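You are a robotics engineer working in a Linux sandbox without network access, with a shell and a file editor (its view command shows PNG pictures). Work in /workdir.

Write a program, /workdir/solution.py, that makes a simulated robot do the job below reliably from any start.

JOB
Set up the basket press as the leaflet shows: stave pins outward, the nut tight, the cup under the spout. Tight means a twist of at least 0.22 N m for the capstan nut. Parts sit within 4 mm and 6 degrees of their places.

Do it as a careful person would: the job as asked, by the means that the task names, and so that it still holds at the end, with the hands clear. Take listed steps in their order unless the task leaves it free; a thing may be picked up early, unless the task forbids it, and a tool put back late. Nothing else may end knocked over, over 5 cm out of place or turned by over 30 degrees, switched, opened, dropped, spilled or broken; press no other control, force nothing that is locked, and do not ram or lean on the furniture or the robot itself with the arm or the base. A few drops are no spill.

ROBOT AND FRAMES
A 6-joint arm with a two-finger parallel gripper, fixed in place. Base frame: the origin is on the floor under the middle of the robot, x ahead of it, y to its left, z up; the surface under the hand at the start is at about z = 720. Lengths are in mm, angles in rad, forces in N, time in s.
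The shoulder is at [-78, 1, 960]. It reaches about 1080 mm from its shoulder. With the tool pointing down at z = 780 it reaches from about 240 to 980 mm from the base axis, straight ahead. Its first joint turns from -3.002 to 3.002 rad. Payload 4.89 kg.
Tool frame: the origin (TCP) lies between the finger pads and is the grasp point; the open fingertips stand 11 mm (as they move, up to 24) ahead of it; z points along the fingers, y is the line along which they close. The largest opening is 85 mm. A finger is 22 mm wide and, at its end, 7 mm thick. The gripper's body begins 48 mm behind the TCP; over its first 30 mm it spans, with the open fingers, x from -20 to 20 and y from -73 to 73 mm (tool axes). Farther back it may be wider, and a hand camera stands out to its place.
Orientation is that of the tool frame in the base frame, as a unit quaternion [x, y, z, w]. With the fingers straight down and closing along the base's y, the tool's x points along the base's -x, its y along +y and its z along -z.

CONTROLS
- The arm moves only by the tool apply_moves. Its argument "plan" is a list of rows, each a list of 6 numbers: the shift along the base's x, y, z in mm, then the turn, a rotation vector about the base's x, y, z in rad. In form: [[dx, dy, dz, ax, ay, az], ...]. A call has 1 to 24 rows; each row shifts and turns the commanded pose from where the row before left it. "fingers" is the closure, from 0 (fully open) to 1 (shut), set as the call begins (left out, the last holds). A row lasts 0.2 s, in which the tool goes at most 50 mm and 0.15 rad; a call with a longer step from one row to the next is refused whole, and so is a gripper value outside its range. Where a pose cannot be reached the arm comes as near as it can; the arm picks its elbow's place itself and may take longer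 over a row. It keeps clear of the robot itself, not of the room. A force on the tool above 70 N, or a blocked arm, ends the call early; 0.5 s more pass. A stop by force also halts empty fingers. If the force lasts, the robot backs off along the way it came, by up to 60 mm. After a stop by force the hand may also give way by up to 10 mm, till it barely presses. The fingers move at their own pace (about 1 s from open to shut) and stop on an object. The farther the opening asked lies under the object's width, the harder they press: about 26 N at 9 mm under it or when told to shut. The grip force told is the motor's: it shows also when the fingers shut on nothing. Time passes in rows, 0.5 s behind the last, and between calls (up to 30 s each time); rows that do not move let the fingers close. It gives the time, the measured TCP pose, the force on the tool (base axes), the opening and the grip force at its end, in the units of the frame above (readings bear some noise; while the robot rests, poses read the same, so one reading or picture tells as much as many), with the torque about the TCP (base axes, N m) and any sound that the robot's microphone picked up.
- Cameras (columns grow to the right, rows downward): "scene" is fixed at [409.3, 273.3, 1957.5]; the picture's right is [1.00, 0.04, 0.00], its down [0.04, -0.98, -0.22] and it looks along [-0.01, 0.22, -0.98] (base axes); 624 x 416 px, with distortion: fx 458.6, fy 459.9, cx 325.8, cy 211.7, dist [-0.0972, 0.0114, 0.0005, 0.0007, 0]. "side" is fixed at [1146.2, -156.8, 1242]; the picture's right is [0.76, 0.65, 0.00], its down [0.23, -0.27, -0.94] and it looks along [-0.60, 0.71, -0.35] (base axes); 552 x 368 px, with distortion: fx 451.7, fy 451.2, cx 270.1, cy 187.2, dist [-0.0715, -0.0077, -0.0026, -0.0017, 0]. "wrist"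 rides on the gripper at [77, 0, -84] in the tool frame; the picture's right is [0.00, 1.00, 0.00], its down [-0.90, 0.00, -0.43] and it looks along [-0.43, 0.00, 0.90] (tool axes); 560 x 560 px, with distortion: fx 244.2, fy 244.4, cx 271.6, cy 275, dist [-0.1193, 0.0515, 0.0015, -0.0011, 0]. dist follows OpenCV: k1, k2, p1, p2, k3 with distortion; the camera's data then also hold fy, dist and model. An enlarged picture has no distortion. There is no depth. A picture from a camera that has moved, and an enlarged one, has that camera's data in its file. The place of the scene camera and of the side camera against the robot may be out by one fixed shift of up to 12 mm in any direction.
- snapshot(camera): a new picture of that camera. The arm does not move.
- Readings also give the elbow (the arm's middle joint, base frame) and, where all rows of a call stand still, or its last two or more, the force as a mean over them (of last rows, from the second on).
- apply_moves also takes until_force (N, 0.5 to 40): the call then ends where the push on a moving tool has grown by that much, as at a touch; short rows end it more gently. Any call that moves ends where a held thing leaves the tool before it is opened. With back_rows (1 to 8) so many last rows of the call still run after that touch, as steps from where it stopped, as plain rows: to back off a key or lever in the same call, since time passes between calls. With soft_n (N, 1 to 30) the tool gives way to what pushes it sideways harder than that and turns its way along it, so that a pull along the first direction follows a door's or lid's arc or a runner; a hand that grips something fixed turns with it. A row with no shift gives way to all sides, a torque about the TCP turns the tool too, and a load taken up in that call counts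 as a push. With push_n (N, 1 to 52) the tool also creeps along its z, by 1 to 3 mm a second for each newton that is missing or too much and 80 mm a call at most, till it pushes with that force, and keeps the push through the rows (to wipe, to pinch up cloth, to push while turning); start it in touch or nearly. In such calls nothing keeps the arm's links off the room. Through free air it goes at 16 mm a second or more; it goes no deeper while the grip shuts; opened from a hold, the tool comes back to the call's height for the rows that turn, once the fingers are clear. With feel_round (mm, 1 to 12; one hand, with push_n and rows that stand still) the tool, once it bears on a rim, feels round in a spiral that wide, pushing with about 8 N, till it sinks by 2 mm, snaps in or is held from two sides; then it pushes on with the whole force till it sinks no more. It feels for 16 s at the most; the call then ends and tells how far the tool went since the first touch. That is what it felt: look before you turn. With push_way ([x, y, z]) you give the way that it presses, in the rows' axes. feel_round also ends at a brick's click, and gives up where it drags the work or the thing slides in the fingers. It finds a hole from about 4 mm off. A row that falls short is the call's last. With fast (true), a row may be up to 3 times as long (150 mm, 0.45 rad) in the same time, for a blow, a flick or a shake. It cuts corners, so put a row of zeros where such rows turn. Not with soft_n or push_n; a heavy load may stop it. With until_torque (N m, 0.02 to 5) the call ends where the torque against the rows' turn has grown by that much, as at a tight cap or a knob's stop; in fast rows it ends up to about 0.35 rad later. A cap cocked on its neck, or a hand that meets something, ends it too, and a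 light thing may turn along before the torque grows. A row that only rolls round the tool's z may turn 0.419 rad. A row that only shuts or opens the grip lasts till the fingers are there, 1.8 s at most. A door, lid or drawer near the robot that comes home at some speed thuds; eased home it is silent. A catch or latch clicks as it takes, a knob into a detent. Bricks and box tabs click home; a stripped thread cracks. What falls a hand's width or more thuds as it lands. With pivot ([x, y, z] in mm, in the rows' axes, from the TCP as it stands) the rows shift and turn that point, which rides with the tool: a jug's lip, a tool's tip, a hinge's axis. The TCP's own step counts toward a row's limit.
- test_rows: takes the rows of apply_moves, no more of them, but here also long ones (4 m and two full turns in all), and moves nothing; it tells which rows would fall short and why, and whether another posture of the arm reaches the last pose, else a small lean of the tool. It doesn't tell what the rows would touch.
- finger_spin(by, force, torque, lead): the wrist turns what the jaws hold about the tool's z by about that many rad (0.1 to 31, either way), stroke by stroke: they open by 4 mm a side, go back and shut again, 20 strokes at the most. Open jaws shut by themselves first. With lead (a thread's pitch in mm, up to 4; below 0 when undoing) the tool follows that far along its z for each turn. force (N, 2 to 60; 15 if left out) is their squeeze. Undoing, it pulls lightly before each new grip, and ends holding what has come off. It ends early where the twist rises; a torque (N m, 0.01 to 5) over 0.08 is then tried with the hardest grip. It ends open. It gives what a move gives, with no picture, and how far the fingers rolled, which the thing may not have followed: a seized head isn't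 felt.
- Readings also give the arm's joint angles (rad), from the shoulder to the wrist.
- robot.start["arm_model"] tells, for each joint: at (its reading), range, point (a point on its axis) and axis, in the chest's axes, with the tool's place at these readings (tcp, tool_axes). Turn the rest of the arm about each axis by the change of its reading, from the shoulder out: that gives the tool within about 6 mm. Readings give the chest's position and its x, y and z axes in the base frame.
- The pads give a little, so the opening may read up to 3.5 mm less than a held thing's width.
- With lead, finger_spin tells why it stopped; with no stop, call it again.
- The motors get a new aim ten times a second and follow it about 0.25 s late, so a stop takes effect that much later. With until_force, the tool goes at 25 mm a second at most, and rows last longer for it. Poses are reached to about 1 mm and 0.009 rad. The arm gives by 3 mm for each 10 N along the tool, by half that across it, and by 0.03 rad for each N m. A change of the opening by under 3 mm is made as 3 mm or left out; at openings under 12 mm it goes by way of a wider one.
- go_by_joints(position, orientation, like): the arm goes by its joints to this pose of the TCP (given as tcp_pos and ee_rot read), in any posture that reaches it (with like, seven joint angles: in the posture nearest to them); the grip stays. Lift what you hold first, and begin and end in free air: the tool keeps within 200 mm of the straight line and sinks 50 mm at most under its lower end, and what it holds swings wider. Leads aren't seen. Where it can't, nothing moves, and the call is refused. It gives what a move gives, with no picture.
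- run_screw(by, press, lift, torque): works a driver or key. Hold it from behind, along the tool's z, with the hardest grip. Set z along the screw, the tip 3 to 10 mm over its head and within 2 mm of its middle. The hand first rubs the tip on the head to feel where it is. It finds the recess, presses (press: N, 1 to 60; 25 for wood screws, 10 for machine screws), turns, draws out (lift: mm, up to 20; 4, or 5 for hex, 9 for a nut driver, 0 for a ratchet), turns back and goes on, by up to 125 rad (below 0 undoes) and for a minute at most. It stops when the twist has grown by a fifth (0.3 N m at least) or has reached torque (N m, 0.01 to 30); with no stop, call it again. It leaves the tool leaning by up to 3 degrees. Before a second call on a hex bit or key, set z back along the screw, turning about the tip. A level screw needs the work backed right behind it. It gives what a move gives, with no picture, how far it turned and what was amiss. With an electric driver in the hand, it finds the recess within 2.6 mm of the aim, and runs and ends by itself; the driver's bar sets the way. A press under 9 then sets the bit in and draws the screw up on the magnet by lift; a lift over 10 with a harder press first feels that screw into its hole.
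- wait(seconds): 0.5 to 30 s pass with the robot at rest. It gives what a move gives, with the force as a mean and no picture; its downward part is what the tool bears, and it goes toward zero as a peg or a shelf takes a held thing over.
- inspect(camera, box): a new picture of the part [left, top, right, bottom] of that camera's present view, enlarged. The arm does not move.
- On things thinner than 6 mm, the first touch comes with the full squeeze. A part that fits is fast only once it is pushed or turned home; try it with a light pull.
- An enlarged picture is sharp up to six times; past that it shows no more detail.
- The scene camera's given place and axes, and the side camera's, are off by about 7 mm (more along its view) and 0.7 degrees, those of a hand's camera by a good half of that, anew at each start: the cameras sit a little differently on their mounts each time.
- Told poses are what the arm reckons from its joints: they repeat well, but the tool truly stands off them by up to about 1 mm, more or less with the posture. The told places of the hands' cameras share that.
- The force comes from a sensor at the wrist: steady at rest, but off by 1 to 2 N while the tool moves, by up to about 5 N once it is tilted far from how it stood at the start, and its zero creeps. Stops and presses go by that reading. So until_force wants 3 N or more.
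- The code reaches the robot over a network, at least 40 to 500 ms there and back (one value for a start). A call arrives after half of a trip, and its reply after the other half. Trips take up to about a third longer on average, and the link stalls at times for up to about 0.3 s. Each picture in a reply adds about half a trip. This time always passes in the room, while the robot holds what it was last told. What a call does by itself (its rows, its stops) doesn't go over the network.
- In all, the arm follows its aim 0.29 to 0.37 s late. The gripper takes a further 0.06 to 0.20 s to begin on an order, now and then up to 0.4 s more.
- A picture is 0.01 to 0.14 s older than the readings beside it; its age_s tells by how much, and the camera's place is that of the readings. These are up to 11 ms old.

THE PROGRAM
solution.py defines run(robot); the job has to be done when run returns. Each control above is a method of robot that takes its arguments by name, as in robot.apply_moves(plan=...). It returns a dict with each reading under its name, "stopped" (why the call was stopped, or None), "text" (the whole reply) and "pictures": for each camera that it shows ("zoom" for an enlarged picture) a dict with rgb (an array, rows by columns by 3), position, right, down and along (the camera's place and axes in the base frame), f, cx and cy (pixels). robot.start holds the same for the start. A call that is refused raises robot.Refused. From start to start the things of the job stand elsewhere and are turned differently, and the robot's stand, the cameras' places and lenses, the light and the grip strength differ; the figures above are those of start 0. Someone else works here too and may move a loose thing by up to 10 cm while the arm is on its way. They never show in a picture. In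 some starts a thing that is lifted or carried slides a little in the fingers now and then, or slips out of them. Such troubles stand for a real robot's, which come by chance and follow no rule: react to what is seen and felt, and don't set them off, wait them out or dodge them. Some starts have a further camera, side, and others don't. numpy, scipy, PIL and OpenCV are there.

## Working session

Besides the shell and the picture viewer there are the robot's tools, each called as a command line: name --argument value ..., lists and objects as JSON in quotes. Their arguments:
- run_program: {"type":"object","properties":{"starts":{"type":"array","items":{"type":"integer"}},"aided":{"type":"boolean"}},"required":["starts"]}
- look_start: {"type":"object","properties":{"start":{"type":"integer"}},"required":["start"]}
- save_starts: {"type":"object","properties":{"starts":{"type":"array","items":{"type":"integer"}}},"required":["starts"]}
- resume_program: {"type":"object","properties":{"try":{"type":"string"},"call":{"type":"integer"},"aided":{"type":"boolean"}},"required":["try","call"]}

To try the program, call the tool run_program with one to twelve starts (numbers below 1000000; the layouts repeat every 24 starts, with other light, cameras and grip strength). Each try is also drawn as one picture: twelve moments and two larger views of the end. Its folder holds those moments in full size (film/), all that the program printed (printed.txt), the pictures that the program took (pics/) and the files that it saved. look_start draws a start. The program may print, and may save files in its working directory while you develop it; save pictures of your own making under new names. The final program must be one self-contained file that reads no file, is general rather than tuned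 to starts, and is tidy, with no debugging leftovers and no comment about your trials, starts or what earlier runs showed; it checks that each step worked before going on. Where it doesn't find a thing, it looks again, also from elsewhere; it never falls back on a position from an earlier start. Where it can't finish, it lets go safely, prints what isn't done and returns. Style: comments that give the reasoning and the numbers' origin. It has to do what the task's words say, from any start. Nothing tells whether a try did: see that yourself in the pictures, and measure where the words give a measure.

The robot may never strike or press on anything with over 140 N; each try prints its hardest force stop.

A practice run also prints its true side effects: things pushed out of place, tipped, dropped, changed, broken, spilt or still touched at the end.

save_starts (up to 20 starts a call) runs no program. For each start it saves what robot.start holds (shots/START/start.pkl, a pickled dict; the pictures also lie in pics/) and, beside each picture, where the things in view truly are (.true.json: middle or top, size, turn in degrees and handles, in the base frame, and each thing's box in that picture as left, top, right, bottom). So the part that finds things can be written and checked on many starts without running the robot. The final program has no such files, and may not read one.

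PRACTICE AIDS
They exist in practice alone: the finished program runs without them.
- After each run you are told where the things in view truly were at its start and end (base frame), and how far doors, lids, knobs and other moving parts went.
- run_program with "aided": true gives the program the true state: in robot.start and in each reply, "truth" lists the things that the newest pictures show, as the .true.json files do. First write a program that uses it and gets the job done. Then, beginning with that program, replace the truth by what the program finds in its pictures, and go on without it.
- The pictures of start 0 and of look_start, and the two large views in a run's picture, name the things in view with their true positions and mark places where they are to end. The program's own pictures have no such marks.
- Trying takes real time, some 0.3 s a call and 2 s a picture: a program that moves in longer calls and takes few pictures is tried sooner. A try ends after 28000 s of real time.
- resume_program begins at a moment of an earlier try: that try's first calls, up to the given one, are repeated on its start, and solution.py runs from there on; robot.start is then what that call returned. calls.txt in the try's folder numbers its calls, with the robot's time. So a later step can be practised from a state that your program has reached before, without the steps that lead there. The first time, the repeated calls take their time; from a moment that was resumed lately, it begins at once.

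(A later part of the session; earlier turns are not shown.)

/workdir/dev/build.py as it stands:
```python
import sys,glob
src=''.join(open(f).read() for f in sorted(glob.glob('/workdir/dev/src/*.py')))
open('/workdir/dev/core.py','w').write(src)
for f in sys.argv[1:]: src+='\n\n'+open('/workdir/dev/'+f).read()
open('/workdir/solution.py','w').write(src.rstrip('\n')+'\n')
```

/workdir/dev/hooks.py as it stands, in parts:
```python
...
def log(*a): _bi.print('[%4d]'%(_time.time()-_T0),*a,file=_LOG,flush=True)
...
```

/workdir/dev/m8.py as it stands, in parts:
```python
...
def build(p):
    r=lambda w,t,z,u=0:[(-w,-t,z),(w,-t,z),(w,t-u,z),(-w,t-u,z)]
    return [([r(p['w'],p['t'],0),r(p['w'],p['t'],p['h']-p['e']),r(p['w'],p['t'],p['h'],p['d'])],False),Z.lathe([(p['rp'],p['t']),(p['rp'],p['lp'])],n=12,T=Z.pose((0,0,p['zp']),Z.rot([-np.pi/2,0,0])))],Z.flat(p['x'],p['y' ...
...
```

```bash
cd /workdir
for s in 2 4; do echo "== $s"; grep -v "rows t=.* 3 [0-9.]* {}\|rows t=[0-9]* [0-9]* [0-9.]* {} .* 0\.[0-9] $\|touch$\|   press\|  fit .*score 0.[6-9]\|load ok\|  lower -\?[0-2]\." runs/011_start$s/log.txt | sed 's/  */ /g' | cut -c1-260 | awk '!/PICK|INSERT/{if(p)print p; if(q)print q; p="";q="";print;next} /PICK/{p=$0;q=""} /INSERT/{q=$0}' | head -48; done
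```

```text
== 2
[ 15] press 0.7073054661991519 [709.88 -30.77 720. ] -1.5707382284644678
[ 107] found {} 23
[ 107] STEP bag call 52
[ 108] PICK bag [-515.17 -120.91 23.4 ] tilt 15 pad [-20. 33.1 32. ] w 47.6 63.6 call 52
[ 137] INSERT [ 0. 0. 90.] 180 call 62
[ 146] load SLIP [ 9.17 -0.34 -3.77 -0.28 -8.79 -0.58] now 0.49 before 0.27 seen-held [ 0.01 0.6 0.36 -0.05 -2.71 0.79] v002
[ 157] PRINT Trying again: the bag is off its place.
[ 185] PICK bag [-249.5 -145.08 23.4 ] tilt 22 pad [-22.3 33.1 37.54] w 47.6 63.6 call 97
[ 197] INSERT [ 0. 0. 90.] 0 call 106
[ 206] load SLIP [ 2.23 -0.27 -1.06 0.6 -0.79 -0.84] now 0.53 before 0.21 seen-held [ 1.46 1.74 0.95 0.31 -0.88 0.94] v008
[ 219] PRINT Trying again: the bag is off its place.
[ 221] PICK bag [ -2.41 34.93 113.4 ] tilt 15 pad [-21.55 33.1 37.8 ] w 47.6 55.6 call 120
[ 232] INSERT [ 0. 0. 90.] 0 call 129
[ 235] load SLIP [ 0.12 0.33 -1.05 0.55 0.76 -0.07] now 0.41 before 0.25 seen-held [ 0.31 0.82 1.09 -0.06 -0.26 0.92] v011
[ 248] fit bag moved [-1.72 0.98 0. -0. -0. -3.68] score 0.57 v012
[ 248] STEP stave call 141
[ 249] PICK stave [-233.07 -215.27 49. ] tilt 22 pad [ 0. 0. 85.] w 10 26 call 141
[ 264] INSERT [-63.82 20.74 72. ] 72 call 151
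[ 272] load SLIP [ 7.35 -0.35 -3.15 -0.07 1.69 -0.46] now 0.51 before 0.24 seen-held [-0.12 -0.16 0.94 -0.52 -0.36 0.21] v014
[ 281] lower 15.1 F [1. 0.2 1.3]
[ 286] lower 15.2 F [ 1. -0.1 1.4]
[ 291] lower 14.9 F [0.9 0. 1.7]
[ 297] lower 15.4 F [ 0.8 -0.5 1.5]
[ 301] lower 14.9 F [ 0.9 -0.4 1.5]
[ 305] lower 15.1 F [ 1. -0.3 1.3]
[ 310] lower 14.9 F [ 0.7 -0.4 1.2]
[ 314] lower 15.1 F [0.9 0. 1.2]
[ 318] lower 15.3 F [ 0.3 -0.2 1.8]
[ 323] lower 15.0 F [ 1. -0.2 1.4]
[ 328] lower 15.2 F [ 1. -0.3 1.2]
[ 332] lower 15.0 F [0.6 0.5 1.3]
[ 337] lower 14.8 F [0.8 0.2 1. ]
[ 338] PRINT Trying again: the stave doesn't go down into its place.
[ 340] SETDOWN [-550. -130. 0.] call 211
[ 346] load SLIP [-9.2 0.14 1.87 0.01 7.53 -0.1 ] now 0.54 before 0.42 seen-held [-0.12 -0.16 0.94 -0.52 -0.36 0.21] v016
[ 359] PICK stave [-550.07 -128.33 49. ] tilt 22 pad [ 0. 0. 85.] w 10 26 call 220
[ 372] INSERT [-63.82 20.74 72. ] 72 call 229
[ 377] load SLIP [ 0.7 -0.55 -3.37 -0.47 -0.94 -0.32] now 0.53 before 0.38 seen-held [-0.18 0.18 0.4 0.43 0.24 0.38] v019
[ 394] fit stave moved [0.68 0.13 0. 0. 0. 0.15] score 0.46 v020
[ 432] PICK stave [-136.06 30.57 49. ] tilt 23 pad [ 0. 0. 85.] w 10 26 call 262
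[ 448] INSERT [-63.82 -20.74 72. ] 108 call 272
[ 457] load SLIP [-1.2 -0.78 0.04 -0.31 1.04 -0.11] now 0.54 before 0.30 seen-held [-0.18 0.63 0.5 0.25 0.2 -0.07] v025
[ 473] PICK stave [-133.29 -191. 49. ] tilt 23 pad [ 0. 0. 85.] w 10 26 call 285
[ 485] INSERT [-39.44 -54.29 72. ] 144 call 294
[ 490] load SLIP [ 0.89 0.58 -7.5 0.05 -3.58 0.05] now 0.52 before 0.20 seen-held [-0.64 -0.75 0.96 -0.29 0.08 -0.05] v028
[ 508] PICK stave [-299.03 -69.79 49. ] tilt 23 pad [ 0. 0. 85.] w 10 26 call 306
[ 520] INSERT [63.82 20.74 72. ] -72 call 315
[ 538] lower 20.6 F [-1. -0.8 -0.5]
== 4
[ 16] press 0.7214256911100035 [279.6 659.75 720. ] 0.0015638262746725182
[ 103] found {} 23
[ 103] STEP bag call 53
[ 106] PICK bag [-274.26 -172.99 23.4 ] tilt 15 pad [20. 33.1 32. ] w 47.6 63.6 call 53
[ 133] INSERT [-0. 0. 90.] 0 call 63
[ 138] load SLIP [ 0.46 -0.44 0.15 -0.22 -0.17 -0.01] now 0.60 before 0.42 seen-held [-0.64 1.04 0.89 -0.23 2.3 -0.64] v002
[ 152] PICK bag [ -10.59 -157.13 23.4 ] tilt -15 pad [-21.55 33.1 37.8 ] w 47.6 63.6 call 75
[ 165] INSERT [-0. 0. 90.] 180 call 84
[ 170] load SLIP [ 1.62 -0.15 -4.64 -0.04 -2.53 -0.33] now 0.57 before 0.28 seen-held [ 0.93 1.12 0.33 -0.5 -1.71 0.06] v005
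[ 182] STEP stave call 96
[ 183] PICK stave [-74.69 167. 49. ] tilt 22 pad [ 0. 0. 85.] w 10 26 call 96
[ 194] rows t=176 4 None {} -> [201.7 822.8 929. ] F [ 0.3 0.9 -1.3] T [-0.04 0.01 0.01] gap 0.0 25.7 heard: thud | stopped in row 4: the held thing left the tool; the commanded pose is now the measured one
[ 194] PRINT Trying again: the stave has left the fingers.
[ 196] PICK stave [-317.38 -98.26 49. ] tilt 22 pad [ 0. 0. 85.] w 10 26 call 106
[ 208] rows t=193 4 None {} -> [-35.6 556.9 929.2] F [ 0.6 1.3 -0.7] T [-0.16 0.09 0.07] gap 0.0 26.4 heard: thud | stopped in row 4: the held thing left the tool; the commanded pose is now the measured one
[ 208] PRINT Trying again: the stave has left the fingers.
[ 210] PICK stave [-384.6 -115.19 49. ] tilt 22 pad [ 0. 0. 85.] w 10 26 call 116
[ 223] INSERT [63.82 20.74 72. ] -72 call 125
[ 229] load SLIP [ 0.61 0.08 -0.93 -0.16 -1.35 0.54] now 0.61 before 0.47 seen-held [-0.81 -0.06 0.69 0.19 0.56 -0.6 ] v010
[ 245] PICK stave [-438.85 -159.69 49. ] tilt 22 pad [ 0. 0. 85.] w 10 26 call 137
[ 258] INSERT [-63.82 20.74 72. ] 72 call 146
[ 263] load SLIP [ 0.9 -0.64 -2.8 -0.34 1.89 0.22] now 0.69 before 0.45 seen-held [-0.44 0.16 0.88 -0.3 -0. -0.58] v013
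[ 272] lower 15.5 F [ 0.8 1.2 -0.7]
[ 277] lower 15.2 F [ 0.4 1.4 -0.1]
[ 282] lower 15.4 F [0.6 1.4 0.1]
[ 287] lower 15.2 F [0.3 1.5 0. ]
[ 292] lower 15.5 F [ 0.4 1.2 -0.2]
[ 303] PICK stave [ -64.83 -178.12 49. ] tilt 22 pad [ 0. 0. 85.] w 10 26 call 178
[ 315] INSERT [39.44 54.29 72. ] -36 call 187
[ 318] rows t=307 24 None {} -> [ 244.5 548.5 1094.8] F [-0.1 0.2 0.1] T [-0.03 -0.02 0.01] gap 0.0 25.7 heard: thud | stopped in row 11: the held thing left the tool; the commanded pose is now the measured one
[ 318] PRINT Trying again: stopped in row 11: the held thing left the tool; the commanded pose is now the measured one.
[ 387] PICK stave [-369.91 199.6 49. ] tilt 22 pad [ 0. 0. 85.] w 10 26 call 231
[ 399] INSERT [-39.44 -54.29 72. ] 144 call 240
[ 404] load SLIP [ 1.53 -0.6 -6.78 -0.26 -1.03 0.23] now 0.74 before 0.60 seen-held [-0.43 -0.16 0.77 0.16 0.2 -0.66] v023
[ 462] PICK stave [-417.81 97.9 49. ] tilt 22 pad [ 0. 0. 85.] w 10 26 call 274
[ 476] INSERT [ 63.82 -20.74 72. ] -108 call 284
[ 482] load SLIP [-0.52 0.64 -1.75 0.31 -1.26 0.22] now 0.57 before 0.39 seen-held [-0.02 -1.04 0.96 -0.33 0.37 -0.77] v029
[ 497] SEARCH stave [215.45 482.51 878.9 ]
[ 505] cand stave [76.56 19.87 49. ] score 0.00
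[ 505] cand stave [-68.35 23.41 49. ] score 0.04
[ 505] cand stave [ 59.35 -25.18 49. ] score -0.11
[ 506] cand stave [-19.82 -48.19 49. ] score -0.03
[ 506] cand stave [ 13.06 -59.65 49. ] score 0.11
[ 506] cand stave [-46.74 -33.22 49. ] score 0.11
[ 549] cand stave [-74.24 168.18 49. ] score 0.77
[ 549] cand stave [-64.74 21.15 49. ] score 0.21
[ 549] cand stave [-41.44 -59.77 49. ] score 0.07
[ 550] cand stave [-418.64 -55.36 49. ] score 0.06
```

```bash
cd /workdir; ls; ls dev dev/src; wc -l dev/src/*.py
```

```text
dev
mont.py
pics
runs
shots
solution.py
start0
dev:
build.py
core.py
e1.py
e2.py
e3.py
e4.py
e5.py
e6.py
gt.pkl
hooks.py
lib0.py
m1.pkl
m1.py
m2.py
m3.pkl
m3.py
m4.py
m5.py
m6.py
m7.py
m8.py
src
sv.py
t1.py
t2.py
t3.py
t4.py
t5.py
t6.py
t7.py
t8.py
t9.py
vis0.py

dev/src:
00_head.py
10_geom.py
20_models.py
30_arm.py
40_vision.py
45_find.py
50_plan.py
60_job.py
   28 dev/src/00_head.py
  145 dev/src/10_geom.py
  116 dev/src/20_models.py
  129 dev/src/30_arm.py
  284 dev/src/40_vision.py
  155 dev/src/45_find.py
  207 dev/src/50_plan.py
  352 dev/src/60_job.py
 1416 total
```

```bash
cd /workdir/dev; cat src/00_head.py src/10_geom.py src/20_models.py src/30_arm.py
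```

```text
"""Set up the basket press as the leaflet shows.

Order of work: pulp bags, staves, hoop, half plates, blocks, pressure disc, capstan nut, cup.

Every part is a known rigid shape, so it is found by laying the edges of its model on the wrist
camera's pictures. The press doubles as the target that calibrates that camera. Each part is
looked at before it is taken, in the hand, and once it is in place; a step that failed is redone.

Lengths are in mm, angles in rad, forces in N. A pose is a 4 x 4 matrix. The press frame has its
origin on the table under the spindle, x towards the spout and z up.
"""
import functools
import itertools

import cv2
import numpy as np
from scipy.spatial import ConvexHull, KDTree
from scipy.spatial.transform import Rotation

TABLE = 720.0  # height of the table top, from the task
UP = np.array([0.0, 0.0, 1.0])
DEG = np.pi / 180


class Trouble(Exception):
    """A step went wrong; the caller may look again and redo it."""


# ---------------------------------------------------------------------------------- geometry

def turn(vector):
    return Rotation.from_rotvec(vector).as_matrix()


def turn_between(start, end):
    """Rotation vector, in the outer frame, that takes one pose's axes to another's."""
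    return Rotation.from_matrix(end[:3, :3] @ start[:3, :3].T).as_rotvec()


def pose(place=(0, 0, 0), axes=None):
    result = np.eye(4)
    result[:3, 3] = place
    if axes is not None:
        result[:3, :3] = axes
    return result


def level(x=0.0, y=0.0, z=0.0, yaw=0.0):
    return pose((x, y, z), turn(UP * yaw))


def shifted(frame, by):
    return pose(frame[:3, 3] + by, frame[:3, :3])


def inverse(frame):
    return pose(-frame[:3, :3].T @ frame[:3, 3], frame[:3, :3].T)


def carry(frame, points):
    """Points given in a frame, expressed outside it."""
    return np.asarray(points, float) @ frame[:3, :3].T + frame[:3, 3]


def yaw_of(frame):
    return np.arctan2(frame[1, 0], frame[0, 0])


def lean_of(frame):
    """Angle between a frame's z and the vertical, whichever way up."""
    return np.arccos(min(1.0, abs(frame[2, 2])))


def wrap(angle, period=2 * np.pi):
    return (angle + period / 2) % period - period / 2


def length(vectors):
    return np.linalg.norm(vectors, axis=-1)


def unit(vectors):
    return vectors / (length(vectors)[..., None] + 1e-12)


def lathe(profile, sides=32, frame=None, tube=False):
    """A solid turned about z from (radius, z) pairs; a tube's profile closes on itself."""
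    angles = np.arange(sides) * 2 * np.pi / sides
    rings = np.array([np.c_[r * np.cos(angles), r * np.sin(angles), np.full(sides, z)] for r, z in profile])
    return (rings if frame is None else carry(frame, rings)), tube


def box(x0, x1, y0, y1, z0, z1, frame=None):
    rings = np.array([[(x0, y0, z), (x1, y0, z), (x1, y1, z), (x0, y1, z)] for z in (z0, z1)], float)
    return (rings if frame is None else carry(frame, rings)), False


def half_round(profile, chord):
    """A turned solid, cut off flat at y = chord."""
    rings = []
    for r, z in profile:
        angles = np.linspace(np.arcsin(chord / r), np.pi - np.arcsin(chord / r), 13)
        rings.append(np.c_[r * np.cos(angles), r * np.sin(angles), np.full(13, z)])
    return np.array(rings), False


class Shape:
    """Surface made of solids (stacks of rings): triangles, points on its edges and on its faces."""

    def __init__(self, solids, spacing=3.0, middle=None):
        triangles, edges = [], []
        for rings, tube in solids:
            count, sides, _ = rings.shape
            corners = rings.reshape(-1, 3)
            faces = [[k * sides + i, k * sides + (i + 1) % sides,
                      (k + 1) % count * sides + (i + 1) % sides, (k + 1) % count * sides + i]
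                     for k in range(count if tube else count - 1) for i in range(sides)]
            if not tube:
                faces += [list(range(sides))[::-1], list(range((count - 1) * sides, count * sides))]
            normals = {}
            for face in faces:
                outline = corners[face]
                normal = unit(np.cross(outline, np.roll(outline, -1, 0)).sum(0))
                triangles += [outline[[0, i, i + 1]] for i in range(1, len(face) - 1)]
                for ends in zip(face, face[1:] + face[:1]):
                    normals.setdefault(tuple(sorted(ends)), []).append(normal)
            edges += [(corners[a], corners[b], *pair) for (a, b), pair in normals.items()]
        self.triangles = np.array(triangles)
        corners = self.triangles.reshape(-1, 3)
        self.middle = (corners.min(0) + corners.max(0)) / 2 if middle is None else np.array(middle, float)
        self.radius = length(corners - self.middle).max()
        self.hull = corners[ConvexHull(corners).vertices]
        self._sample_edges(np.array(edges), spacing)
        self._sample_faces()

    def _sample_edges(self, edges, spacing):
        spans = edges[:, 1] - edges[:, 0]
        counts = np.maximum(1, np.round(length(spans) / spacing)).astype(int)
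        which = np.repeat(np.arange(len(edges)), counts)
        along = np.concatenate([(np.arange(n) + 0.5) / n for n in counts])
        self.edge = edges[which, 0] + spans[which] * along[:, None]
        self.tangent = unit(spans[which])
        self.beside = edges[which, 2:]  # normals of the two faces that meet there
        self.crease = (self.beside[:, 0] * self.beside[:, 1]).sum(1) < 0.8  # bent by over 37 degrees

    def _sample_faces(self):
        a, b, c = self.triangles.transpose(1, 0, 2)
        normals = np.cross(b - a, c - a)
        area = np.cumsum(length(normals) / 2)
        which = np.searchsorted(area, np.arange(8.0, area[-1], 16.0))  # a point for each 4 x 4 mm
        # Steps by the plastic number's inverse powers spread points evenly over a square.
        mix = np.outer(np.arange(len(which)), [0.7549, 0.5698]) % 1
        mix = np.where(mix.sum(1, keepdims=True) > 1, 1 - mix, mix)
        self.face = a[which] + mix[:, :1] * (b - a)[which] + mix[:, 1:] * (c - a)[which]
        self.normal = unit(normals[which])
        self.cloud = np.r_[self.face, self.edge[self.crease]]


def hidden(points, eye, triangles):
    """Which points a triangle hides from the eye (the Moeller-Trumbore test, all against all)."""
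    if not len(triangles) or not len(points):
        return np.zeros(len(points), bool)
    rays = (points - eye).astype(np.float32)
    first, second = triangles[:, 1] - triangles[:, 0], triangles[:, 2] - triangles[:, 0]
    offset = eye - triangles[:, 0]
    facing = (np.cross(first, second) * offset).sum(1) > 0
    first, second, offset = (v[facing].astype(np.float32) for v in (first, second, offset))
    across = np.cross(offset, first)
    scale = rays @ np.cross(second, first).T
    u, v = rays @ np.cross(second, offset).T, rays @ across.T
    return ((u >= 0) & (v >= 0) & (u + v <= scale) & ((second * across).sum(1) < 0.999 * scale)).any(1)


# ------------------------------------------------------------------------------------ shapes
# All sizes were measured by fitting these models to enlarged pictures of the real things.
# Heights count from the table, or from a part's underside.

BOARD_TOP = 12.0
TRAY_FLOOR = 72.0  # the staves stand on it
STEEL_FLOOR = 90.0  # the bags lie on it; the pockets' walls end at the same height
SPINDLE_TOP = 235.0
RING_X = 132.7  # middle of the brass ring that marks the cup's place
POCKETS = (18 + 36 * np.arange(10)) * DEG
POCKET_RADIUS = 67.1  # midway between the steel floor's edge (61.6) and a pocket's back (72.8)

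ALONG_X = pose(axes=turn([0, np.pi / 2, 0]))
ALONG_Y = pose(axes=turn([-np.pi / 2, 0, 0]))

PRESS = Shape([
    box(-105, 179.5, -99.7, 99.7, 0, BOARD_TOP),
    lathe([(27.6, BOARD_TOP), (30.5, BOARD_TOP), (30.5, 13.1), (27.6, 13.1)], 32, level(RING_X), tube=True),
    lathe([(30, 60), (92.5, 69), (97.2, 88.6), (96.2, 88.6), (91.2, 72.4), (30, 72.4)], 48, tube=True),
    lathe([(61.5, 73), (61.5, 89.6), (60.7, 90.4)], 48),
    box(-53, 53, -5.3, 5.3, 89, 98),
    lathe([(6, 98), (6, SPINDLE_TOP - 5.2), (4.1, SPINDLE_TOP)], 16),
    box(92, 120.2, -15.5, 15.5, 69, 73),
    box(94, 120.2, 13.5, 15.5, 73, 84.3),
    box(94, 120.2, -15.5, -13.5, 73, 84.3),
    *[box(72.8, 76.4, -19.3, 19.3, 72.4, 90.3, level(yaw=a)) for a in POCKETS]], 5.0, (0, 0, STEEL_FLOOR))

STAVE = [(np.array([[(-16.8, -5, z), (16.8, -5, z), (16.8, y, z), (-16.8, y, z)]
                    for y, z in ((5, 0), (5, 92.7), (2, 98))], float), False),  # tapered at the top
         lathe([(3.5, 5), (3.5, 12)], 10, level(z=68.7) @ ALONG_Y)]
NUT_ARM = [(4.9, 16), (4.9, 42), (7.9, 45), (7.9, 53), (5.4, 56)]

SHAPES = {
    # Bag and half plate have their origin on the spindle's axis, as they lie in the press.
    "bag": Shape([half_round([(54, 0), (57.5, 7), (57.5, 39), (56.5, 46.8)], 9.3)]),
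    # The pin is on the stave's +y side.
    "stave": Shape(STAVE, middle=(0, 0, 49)),
    "hoop": Shape([lathe([(78.3, 0), (78.3, 17.5), (75.8, 17.5), (75.8, 0)], 48, tube=True),
                   box(78.3, 101.5, -6.2, 6.2, 0, 18.2), box(-101.5, -78.3, -6.2, 6.2, 0, 18.2)], 4.0),
    "plate": Shape([half_round([(58.4, 0), (58.4, 12.1)], 8.3), box(-39.7, 39.7, 20.4, 35.9, 12.1, 28.1)]),
    "block": Shape([box(-44.9, 44.9, -12.9, 12.9, 0, 30.2)]),
    "disc": Shape([lathe([(30, 0), (30, 7), (15.5, 9), (15.5, 18.5), (14, 20), (6.9, 20), (6.9, 0)], tube=True)]),
    "nut": Shape([lathe([(16, 0), (16, 25), (14, 27), (6.3, 27), (6.3, 0)], tube=True),
                  *[lathe(NUT_ARM, 16, level(z=17, yaw=a) @ ALONG_X) for a in (0, np.pi)]], 2.5),
    "cup": Shape([lathe([(24, 0), (27.7, 41.8), (24.5, 41.8), (21, 4), (1, 4), (1, 0)], tube=True)]),
    # These two are only kept clear of. The leaflet leans back by 27 degrees.
    "rack": Shape([box(-98, 98, -30.7, 30.7, 0, 18.5)], 5.0),
    "leaflet": Shape([box(-212, 212, 0, 1, 0, 300, pose(axes=turn([-27 * DEG, 0, 0])))], 8.0),
}
PIN, STAVE_BODY = Shape(STAVE[1:], 1.5), Shape(STAVE[:1])
COUNTS = {"leaflet": 1, "rack": 2, "hoop": 1, "plate": 2, "bag": 2, "block": 2, "disc": 1, "cup": 1, "nut": 1, "stave": 10}

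# Colours as log(R / B) and log(R B / G G), less the table's own, which cancels the camera's cast:
# the middle of each kind's range in these two measures, then half the range's width.
TINTS = {"stave": (1.12, -0.07, 0.30, 0.15), "bag": (0.53, -0.06, 0.14, 0.08), "plate": (0.73, -0.06, 0.20, 0.09),
         "block": (0.69, 0.14, 0.28, 0.08), "rack": (0.79, 0.14, 0.25, 0.08), "hoop": (0.13, 0.01, 0.17, 0.10),
         "disc": (0.24, 0.08, 0.14, 0.10), "cup": (0.36, 0.0, 0.15, 0.08), "nut": (1.15, -0.32, 0.55, 0.22),
         "leaflet": (0.36, 0.03, 0.15, 0.10), "pin": (1.1, -0.5, 0.7, 0.3), "table": (0.0, 0.0, 0.10, 0.08)}

# The bench that the press is screwed to, in the press frame: least and greatest x, then y.
# Walls rise behind it and at its -x end, and the corner at the other end is kept for a jug.
BENCH = (-700.0, 700.0, -235.0, 480.0)
JUG_CORNER = (510.0, 330.0, 260.0)  # x and y beyond which, and z under which, the hand doesn't go


# -------------------------------------------------------------------------------------- hand

CAMERA = pose((77, 0, -84), np.array([[0, 1, 0], [-0.9028, 0, -0.4299], [-0.4299, 0, 0.9028]]).T)
FULL_GAP = 85.0


def tip_reach(gap):
    """How far the fingertips stand ahead of the TCP: they swing on links 57 mm long."""
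    return 10.5 + 57.15 * (np.sqrt(1 - (gap / 114.3 - 0.086) ** 2) - 0.752)


class Hand:
    """The gripper at one opening, as convex pieces in the tool frame (measured from side views)."""

    def __init__(self, gap):
        half, tip = gap / 2, tip_reach(gap)
        elbow = np.array([63.5 + 8 * gap / FULL_GAP, -62 - 32 * gap / FULL_GAP])
        outlines = [  # half width in x, and outline in (y, z), of one finger's pieces
            (11, [(half, tip), (half + 7, tip), (half + 7, tip - 38), (half, tip - 38)]),
            (8.5, [(half + 7, tip - 6), (half + 13.5, tip - 6), (half + 13.5, tip - 38), (half + 7, tip - 38)]),
            (14, [(half + 8, tip - 37), (half + 29, tip - 41), (half + 33, tip - 47), elbow, elbow - (4, 11), (30, -92)]),
            (19.5, [(half, tip - 39), (half + 14, tip - 39), (22, -85), (5, -80)])]
        pieces = [np.array([(x, side * y, z) for y, z in outline for x in (-width, width)])
                  for side in (-1, 1) for width, outline in outlines]
        pieces += [solid[0].reshape(-1, 3) for solid in (
            (np.array([[(x, s * y, z) for x in (-20, 20) for s in (-1, 1)] for y, z in ((22, -48), (42, -75), (42, -92))]),),
            lathe([(41, -92), (41, -180)], 8), lathe([(50, -180), (50, -290)], 8),
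            box(-55, -30, -18, 18, -119, -79),  # connector
            box(-15, 15, -15, 15, -29, -2, CAMERA), box(35, 72, -6, 6, -128, -103))]  # camera and its bracket
        self.corners = np.concatenate(pieces)
        self.planes, triangles = [], []
        for piece in pieces:
            hull = ConvexHull(piece)
            self.planes.append(np.unique(hull.equations.round(4), axis=0))
            for face, plane in zip(piece[hull.simplices], hull.equations):
                outward = np.cross(face[1] - face[0], face[2] - face[0]) @ plane[:3] > 0
                triangles.append(face if outward else face[::-1])
        self.triangles = np.array(triangles)

    def distance(self, points):
        """Least distance of points (tool frame) from the hand, never too great; below 0 inside it."""
        if not len(points):
            return np.inf
        return min((points @ planes[:, :3].T + planes[:, 3]).max(1).min() for planes in self.planes)


@functools.lru_cache(maxsize=None)
def hand_at(gap):
    return Hand(gap)


# --------------------------------------------------------------------------------------- arm
# Link lengths and joint ranges are those of robot.start["arm_model"], less a margin.

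SHOULDER = np.array([60.0, 0.0, 960.0])  # where the first axis meets the second
UPPER_ARM, FOREARM, SIDE_OFFSET, WRIST_LINK, TOOL_LENGTH = 425.0, 392.0, 134.0, 100.0, 242.0
ROLL_LIMIT = 2.97
DOWN = np.diag([-1.0, 1.0, -1.0])  # tool axes with the fingers straight down


def tool_axes(yaw, tilt=0.0):
    """Fingers down, the camera looking towards yaw; tilt swings the fingertips that way too."""
    return turn(UP * yaw) @ turn([0, -tilt, 0]) @ DOWN


def joints(tcp):
    """First joint, elbow bend and tool roll at a pose, or None beyond reach."""
    along = tcp[:3, 2]
    wrist = tcp[:3, 3] - TOOL_LENGTH * along - SHOULDER
    radius = np.hypot(*wrist[:2])
    if radius < SIDE_OFFSET + 90:
        return None
    base = np.arctan2(wrist[1], wrist[0]) - np.arcsin(SIDE_OFFSET / radius)
    side = np.array([-np.sin(base), np.cos(base), 0])
    link = unit(np.cross(along, side))
    span = length(wrist - SIDE_OFFSET * side - WRIST_LINK * link)
    cosine = (span ** 2 - UPPER_ARM ** 2 - FOREARM ** 2) / (2 * UPPER_ARM * FOREARM)
    if not np.cos(2.80) < cosine < np.cos(0.22):  # a nearly straight elbow moves badly
        return None
    roll = np.arctan2(np.cross(tcp[:3, 0], link) @ along, -link @ tcp[:3, 0])
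    return base, np.arccos(cosine), roll


def reachable(tcp):
    angles = joints(tcp)
    return angles is not None and abs(angles[2]) < ROLL_LIMIT and abs(angles[0]) < 2.8


def bearing(point):
    return np.arctan2(point[1] - SHOULDER[1], point[0] - SHOULDER[0])


def within_reach(tcp):
    """The pose itself, or the nearest one in or out along its bearing that the arm reaches."""
    outward = turn(UP * bearing(tcp[:3, 3]))[:, 0]
    sign = -1 if length(tcp[:2, 3] - SHOULDER[:2]) > 550 else 1
    for step in range(0, 500, 5):
        candidate = shifted(tcp, sign * step * outward)
        if joints(candidate) is not None:
            return candidate
    return tcp


def polar(tcp):
    """A pose as bearing, radius, height, lean (two numbers) and spin, the last three taken
    against the bearing. Blending these swings the arm round its base without winding the wrist."""
    heading = bearing(tcp[:3, 3])
    axes = turn(-UP * heading) @ tcp[:3, :3]
    lean = unit(np.cross(-UP, axes[:, 2])) * lean_of(tcp)
    spin = yaw_of(turn(-lean) @ axes @ DOWN)
    angles = joints(within_reach(tcp))
    near = 0.0 if angles is None else wrap(angles[0] - heading) - angles[2]
    return np.array([heading, length(tcp[:2, 3] - SHOULDER[:2]), tcp[2, 3], *lean[:2], near + wrap(spin - near)])


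def from_polar(values):
    heading, radius, z, lean_x, lean_y, spin = values
    swing = turn(UP * heading)
    return pose(swing[:, 0] * radius + (*SHOULDER[:2], z), swing @ turn([lean_x, lean_y, 0]) @ tool_axes(spin))


def line(start, end, step=45.0, swing=0.14):
    """Poses along the straight way, each within a row's limits (50 mm, 0.15 rad) of the last."""
    shift, rotation = end[:3, 3] - start[:3, 3], turn_between(start, end)
    count = max(1, int(np.ceil(max(length(shift) / step, length(rotation) / swing))))
    return [pose(start[:3, 3] + shift * t, turn(rotation * t) @ start[:3, :3]) for t in np.arange(1, count + 1) / count]


def arc(start, end, height):
    """Poses up to a height, round the base, and down to the end."""
    first, last = polar(start), polar(end)
    first[2], last[2] = max(first[2], height), max(last[2], height)
    change = last - first
    count = int(np.ceil(max(length([change[0] * max(first[1], last[1]), change[1], change[2]]) / 45,
                            length([change[3], change[4], change[0] + change[5]]) / 0.135, 1)))
    way = [within_reach(from_polar(first + change * t)) for t in np.linspace(0, 1, count + 1)] + [end]
    poses = [start]
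    for goal in way:
        if length(goal[:3, 3] - poses[-1][:3, 3]) > 1 or length(turn_between(poses[-1], goal)) > 0.005 or goal is end:
            poses += line(poses[-1], goal, 49.0, 0.148)
    return poses[1:]


class Arm:
    """Sends paths to the robot and keeps its latest readings."""

    def __init__(self, robot):
        self.robot = robot
        self.note(robot.start)

    def note(self, reply):
        self.reply = reply
        self.tcp = pose(reply["tcp_pos"], Rotation.from_quat(reply["ee_rot"]).as_matrix())
        self.gap = reply["finger_gap"]
        self.force = np.array(reply.get("mean force", reply["force"]), float)
        self.torque = np.array(reply["torque"], float)
        return reply

    def rows(self, plan, gap=None, **options):
        if gap is not None:
            options["fingers"] = float(np.clip(1 - gap / FULL_GAP, 0, 1))
        return self.note(self.robot.apply_moves(plan=np.asarray(plan, float).tolist(), **options))

    def follow(self, poses, gap=None, **options):
        """Go through the poses; returns why the arm stopped early, or None."""
        poses = list(poses)
        while poses:
            poses = line(self.tcp, poses[0], 49.5, 0.149) + poses[1:]
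            batch, poses = poses[:24], poses[24:]
            plan = [np.r_[b[:3, 3] - a[:3, 3], turn_between(a, b)] for a, b in zip([self.tcp] + batch, batch)]
            stopped = self.rows(plan, gap, **options)["stopped"]
            gap = None
            if stopped:
                return stopped
        return None

    def move(self, goal, step=45.0, gap=None, **options):
        return self.follow(line(self.tcp, goal, step), gap, **options)
```

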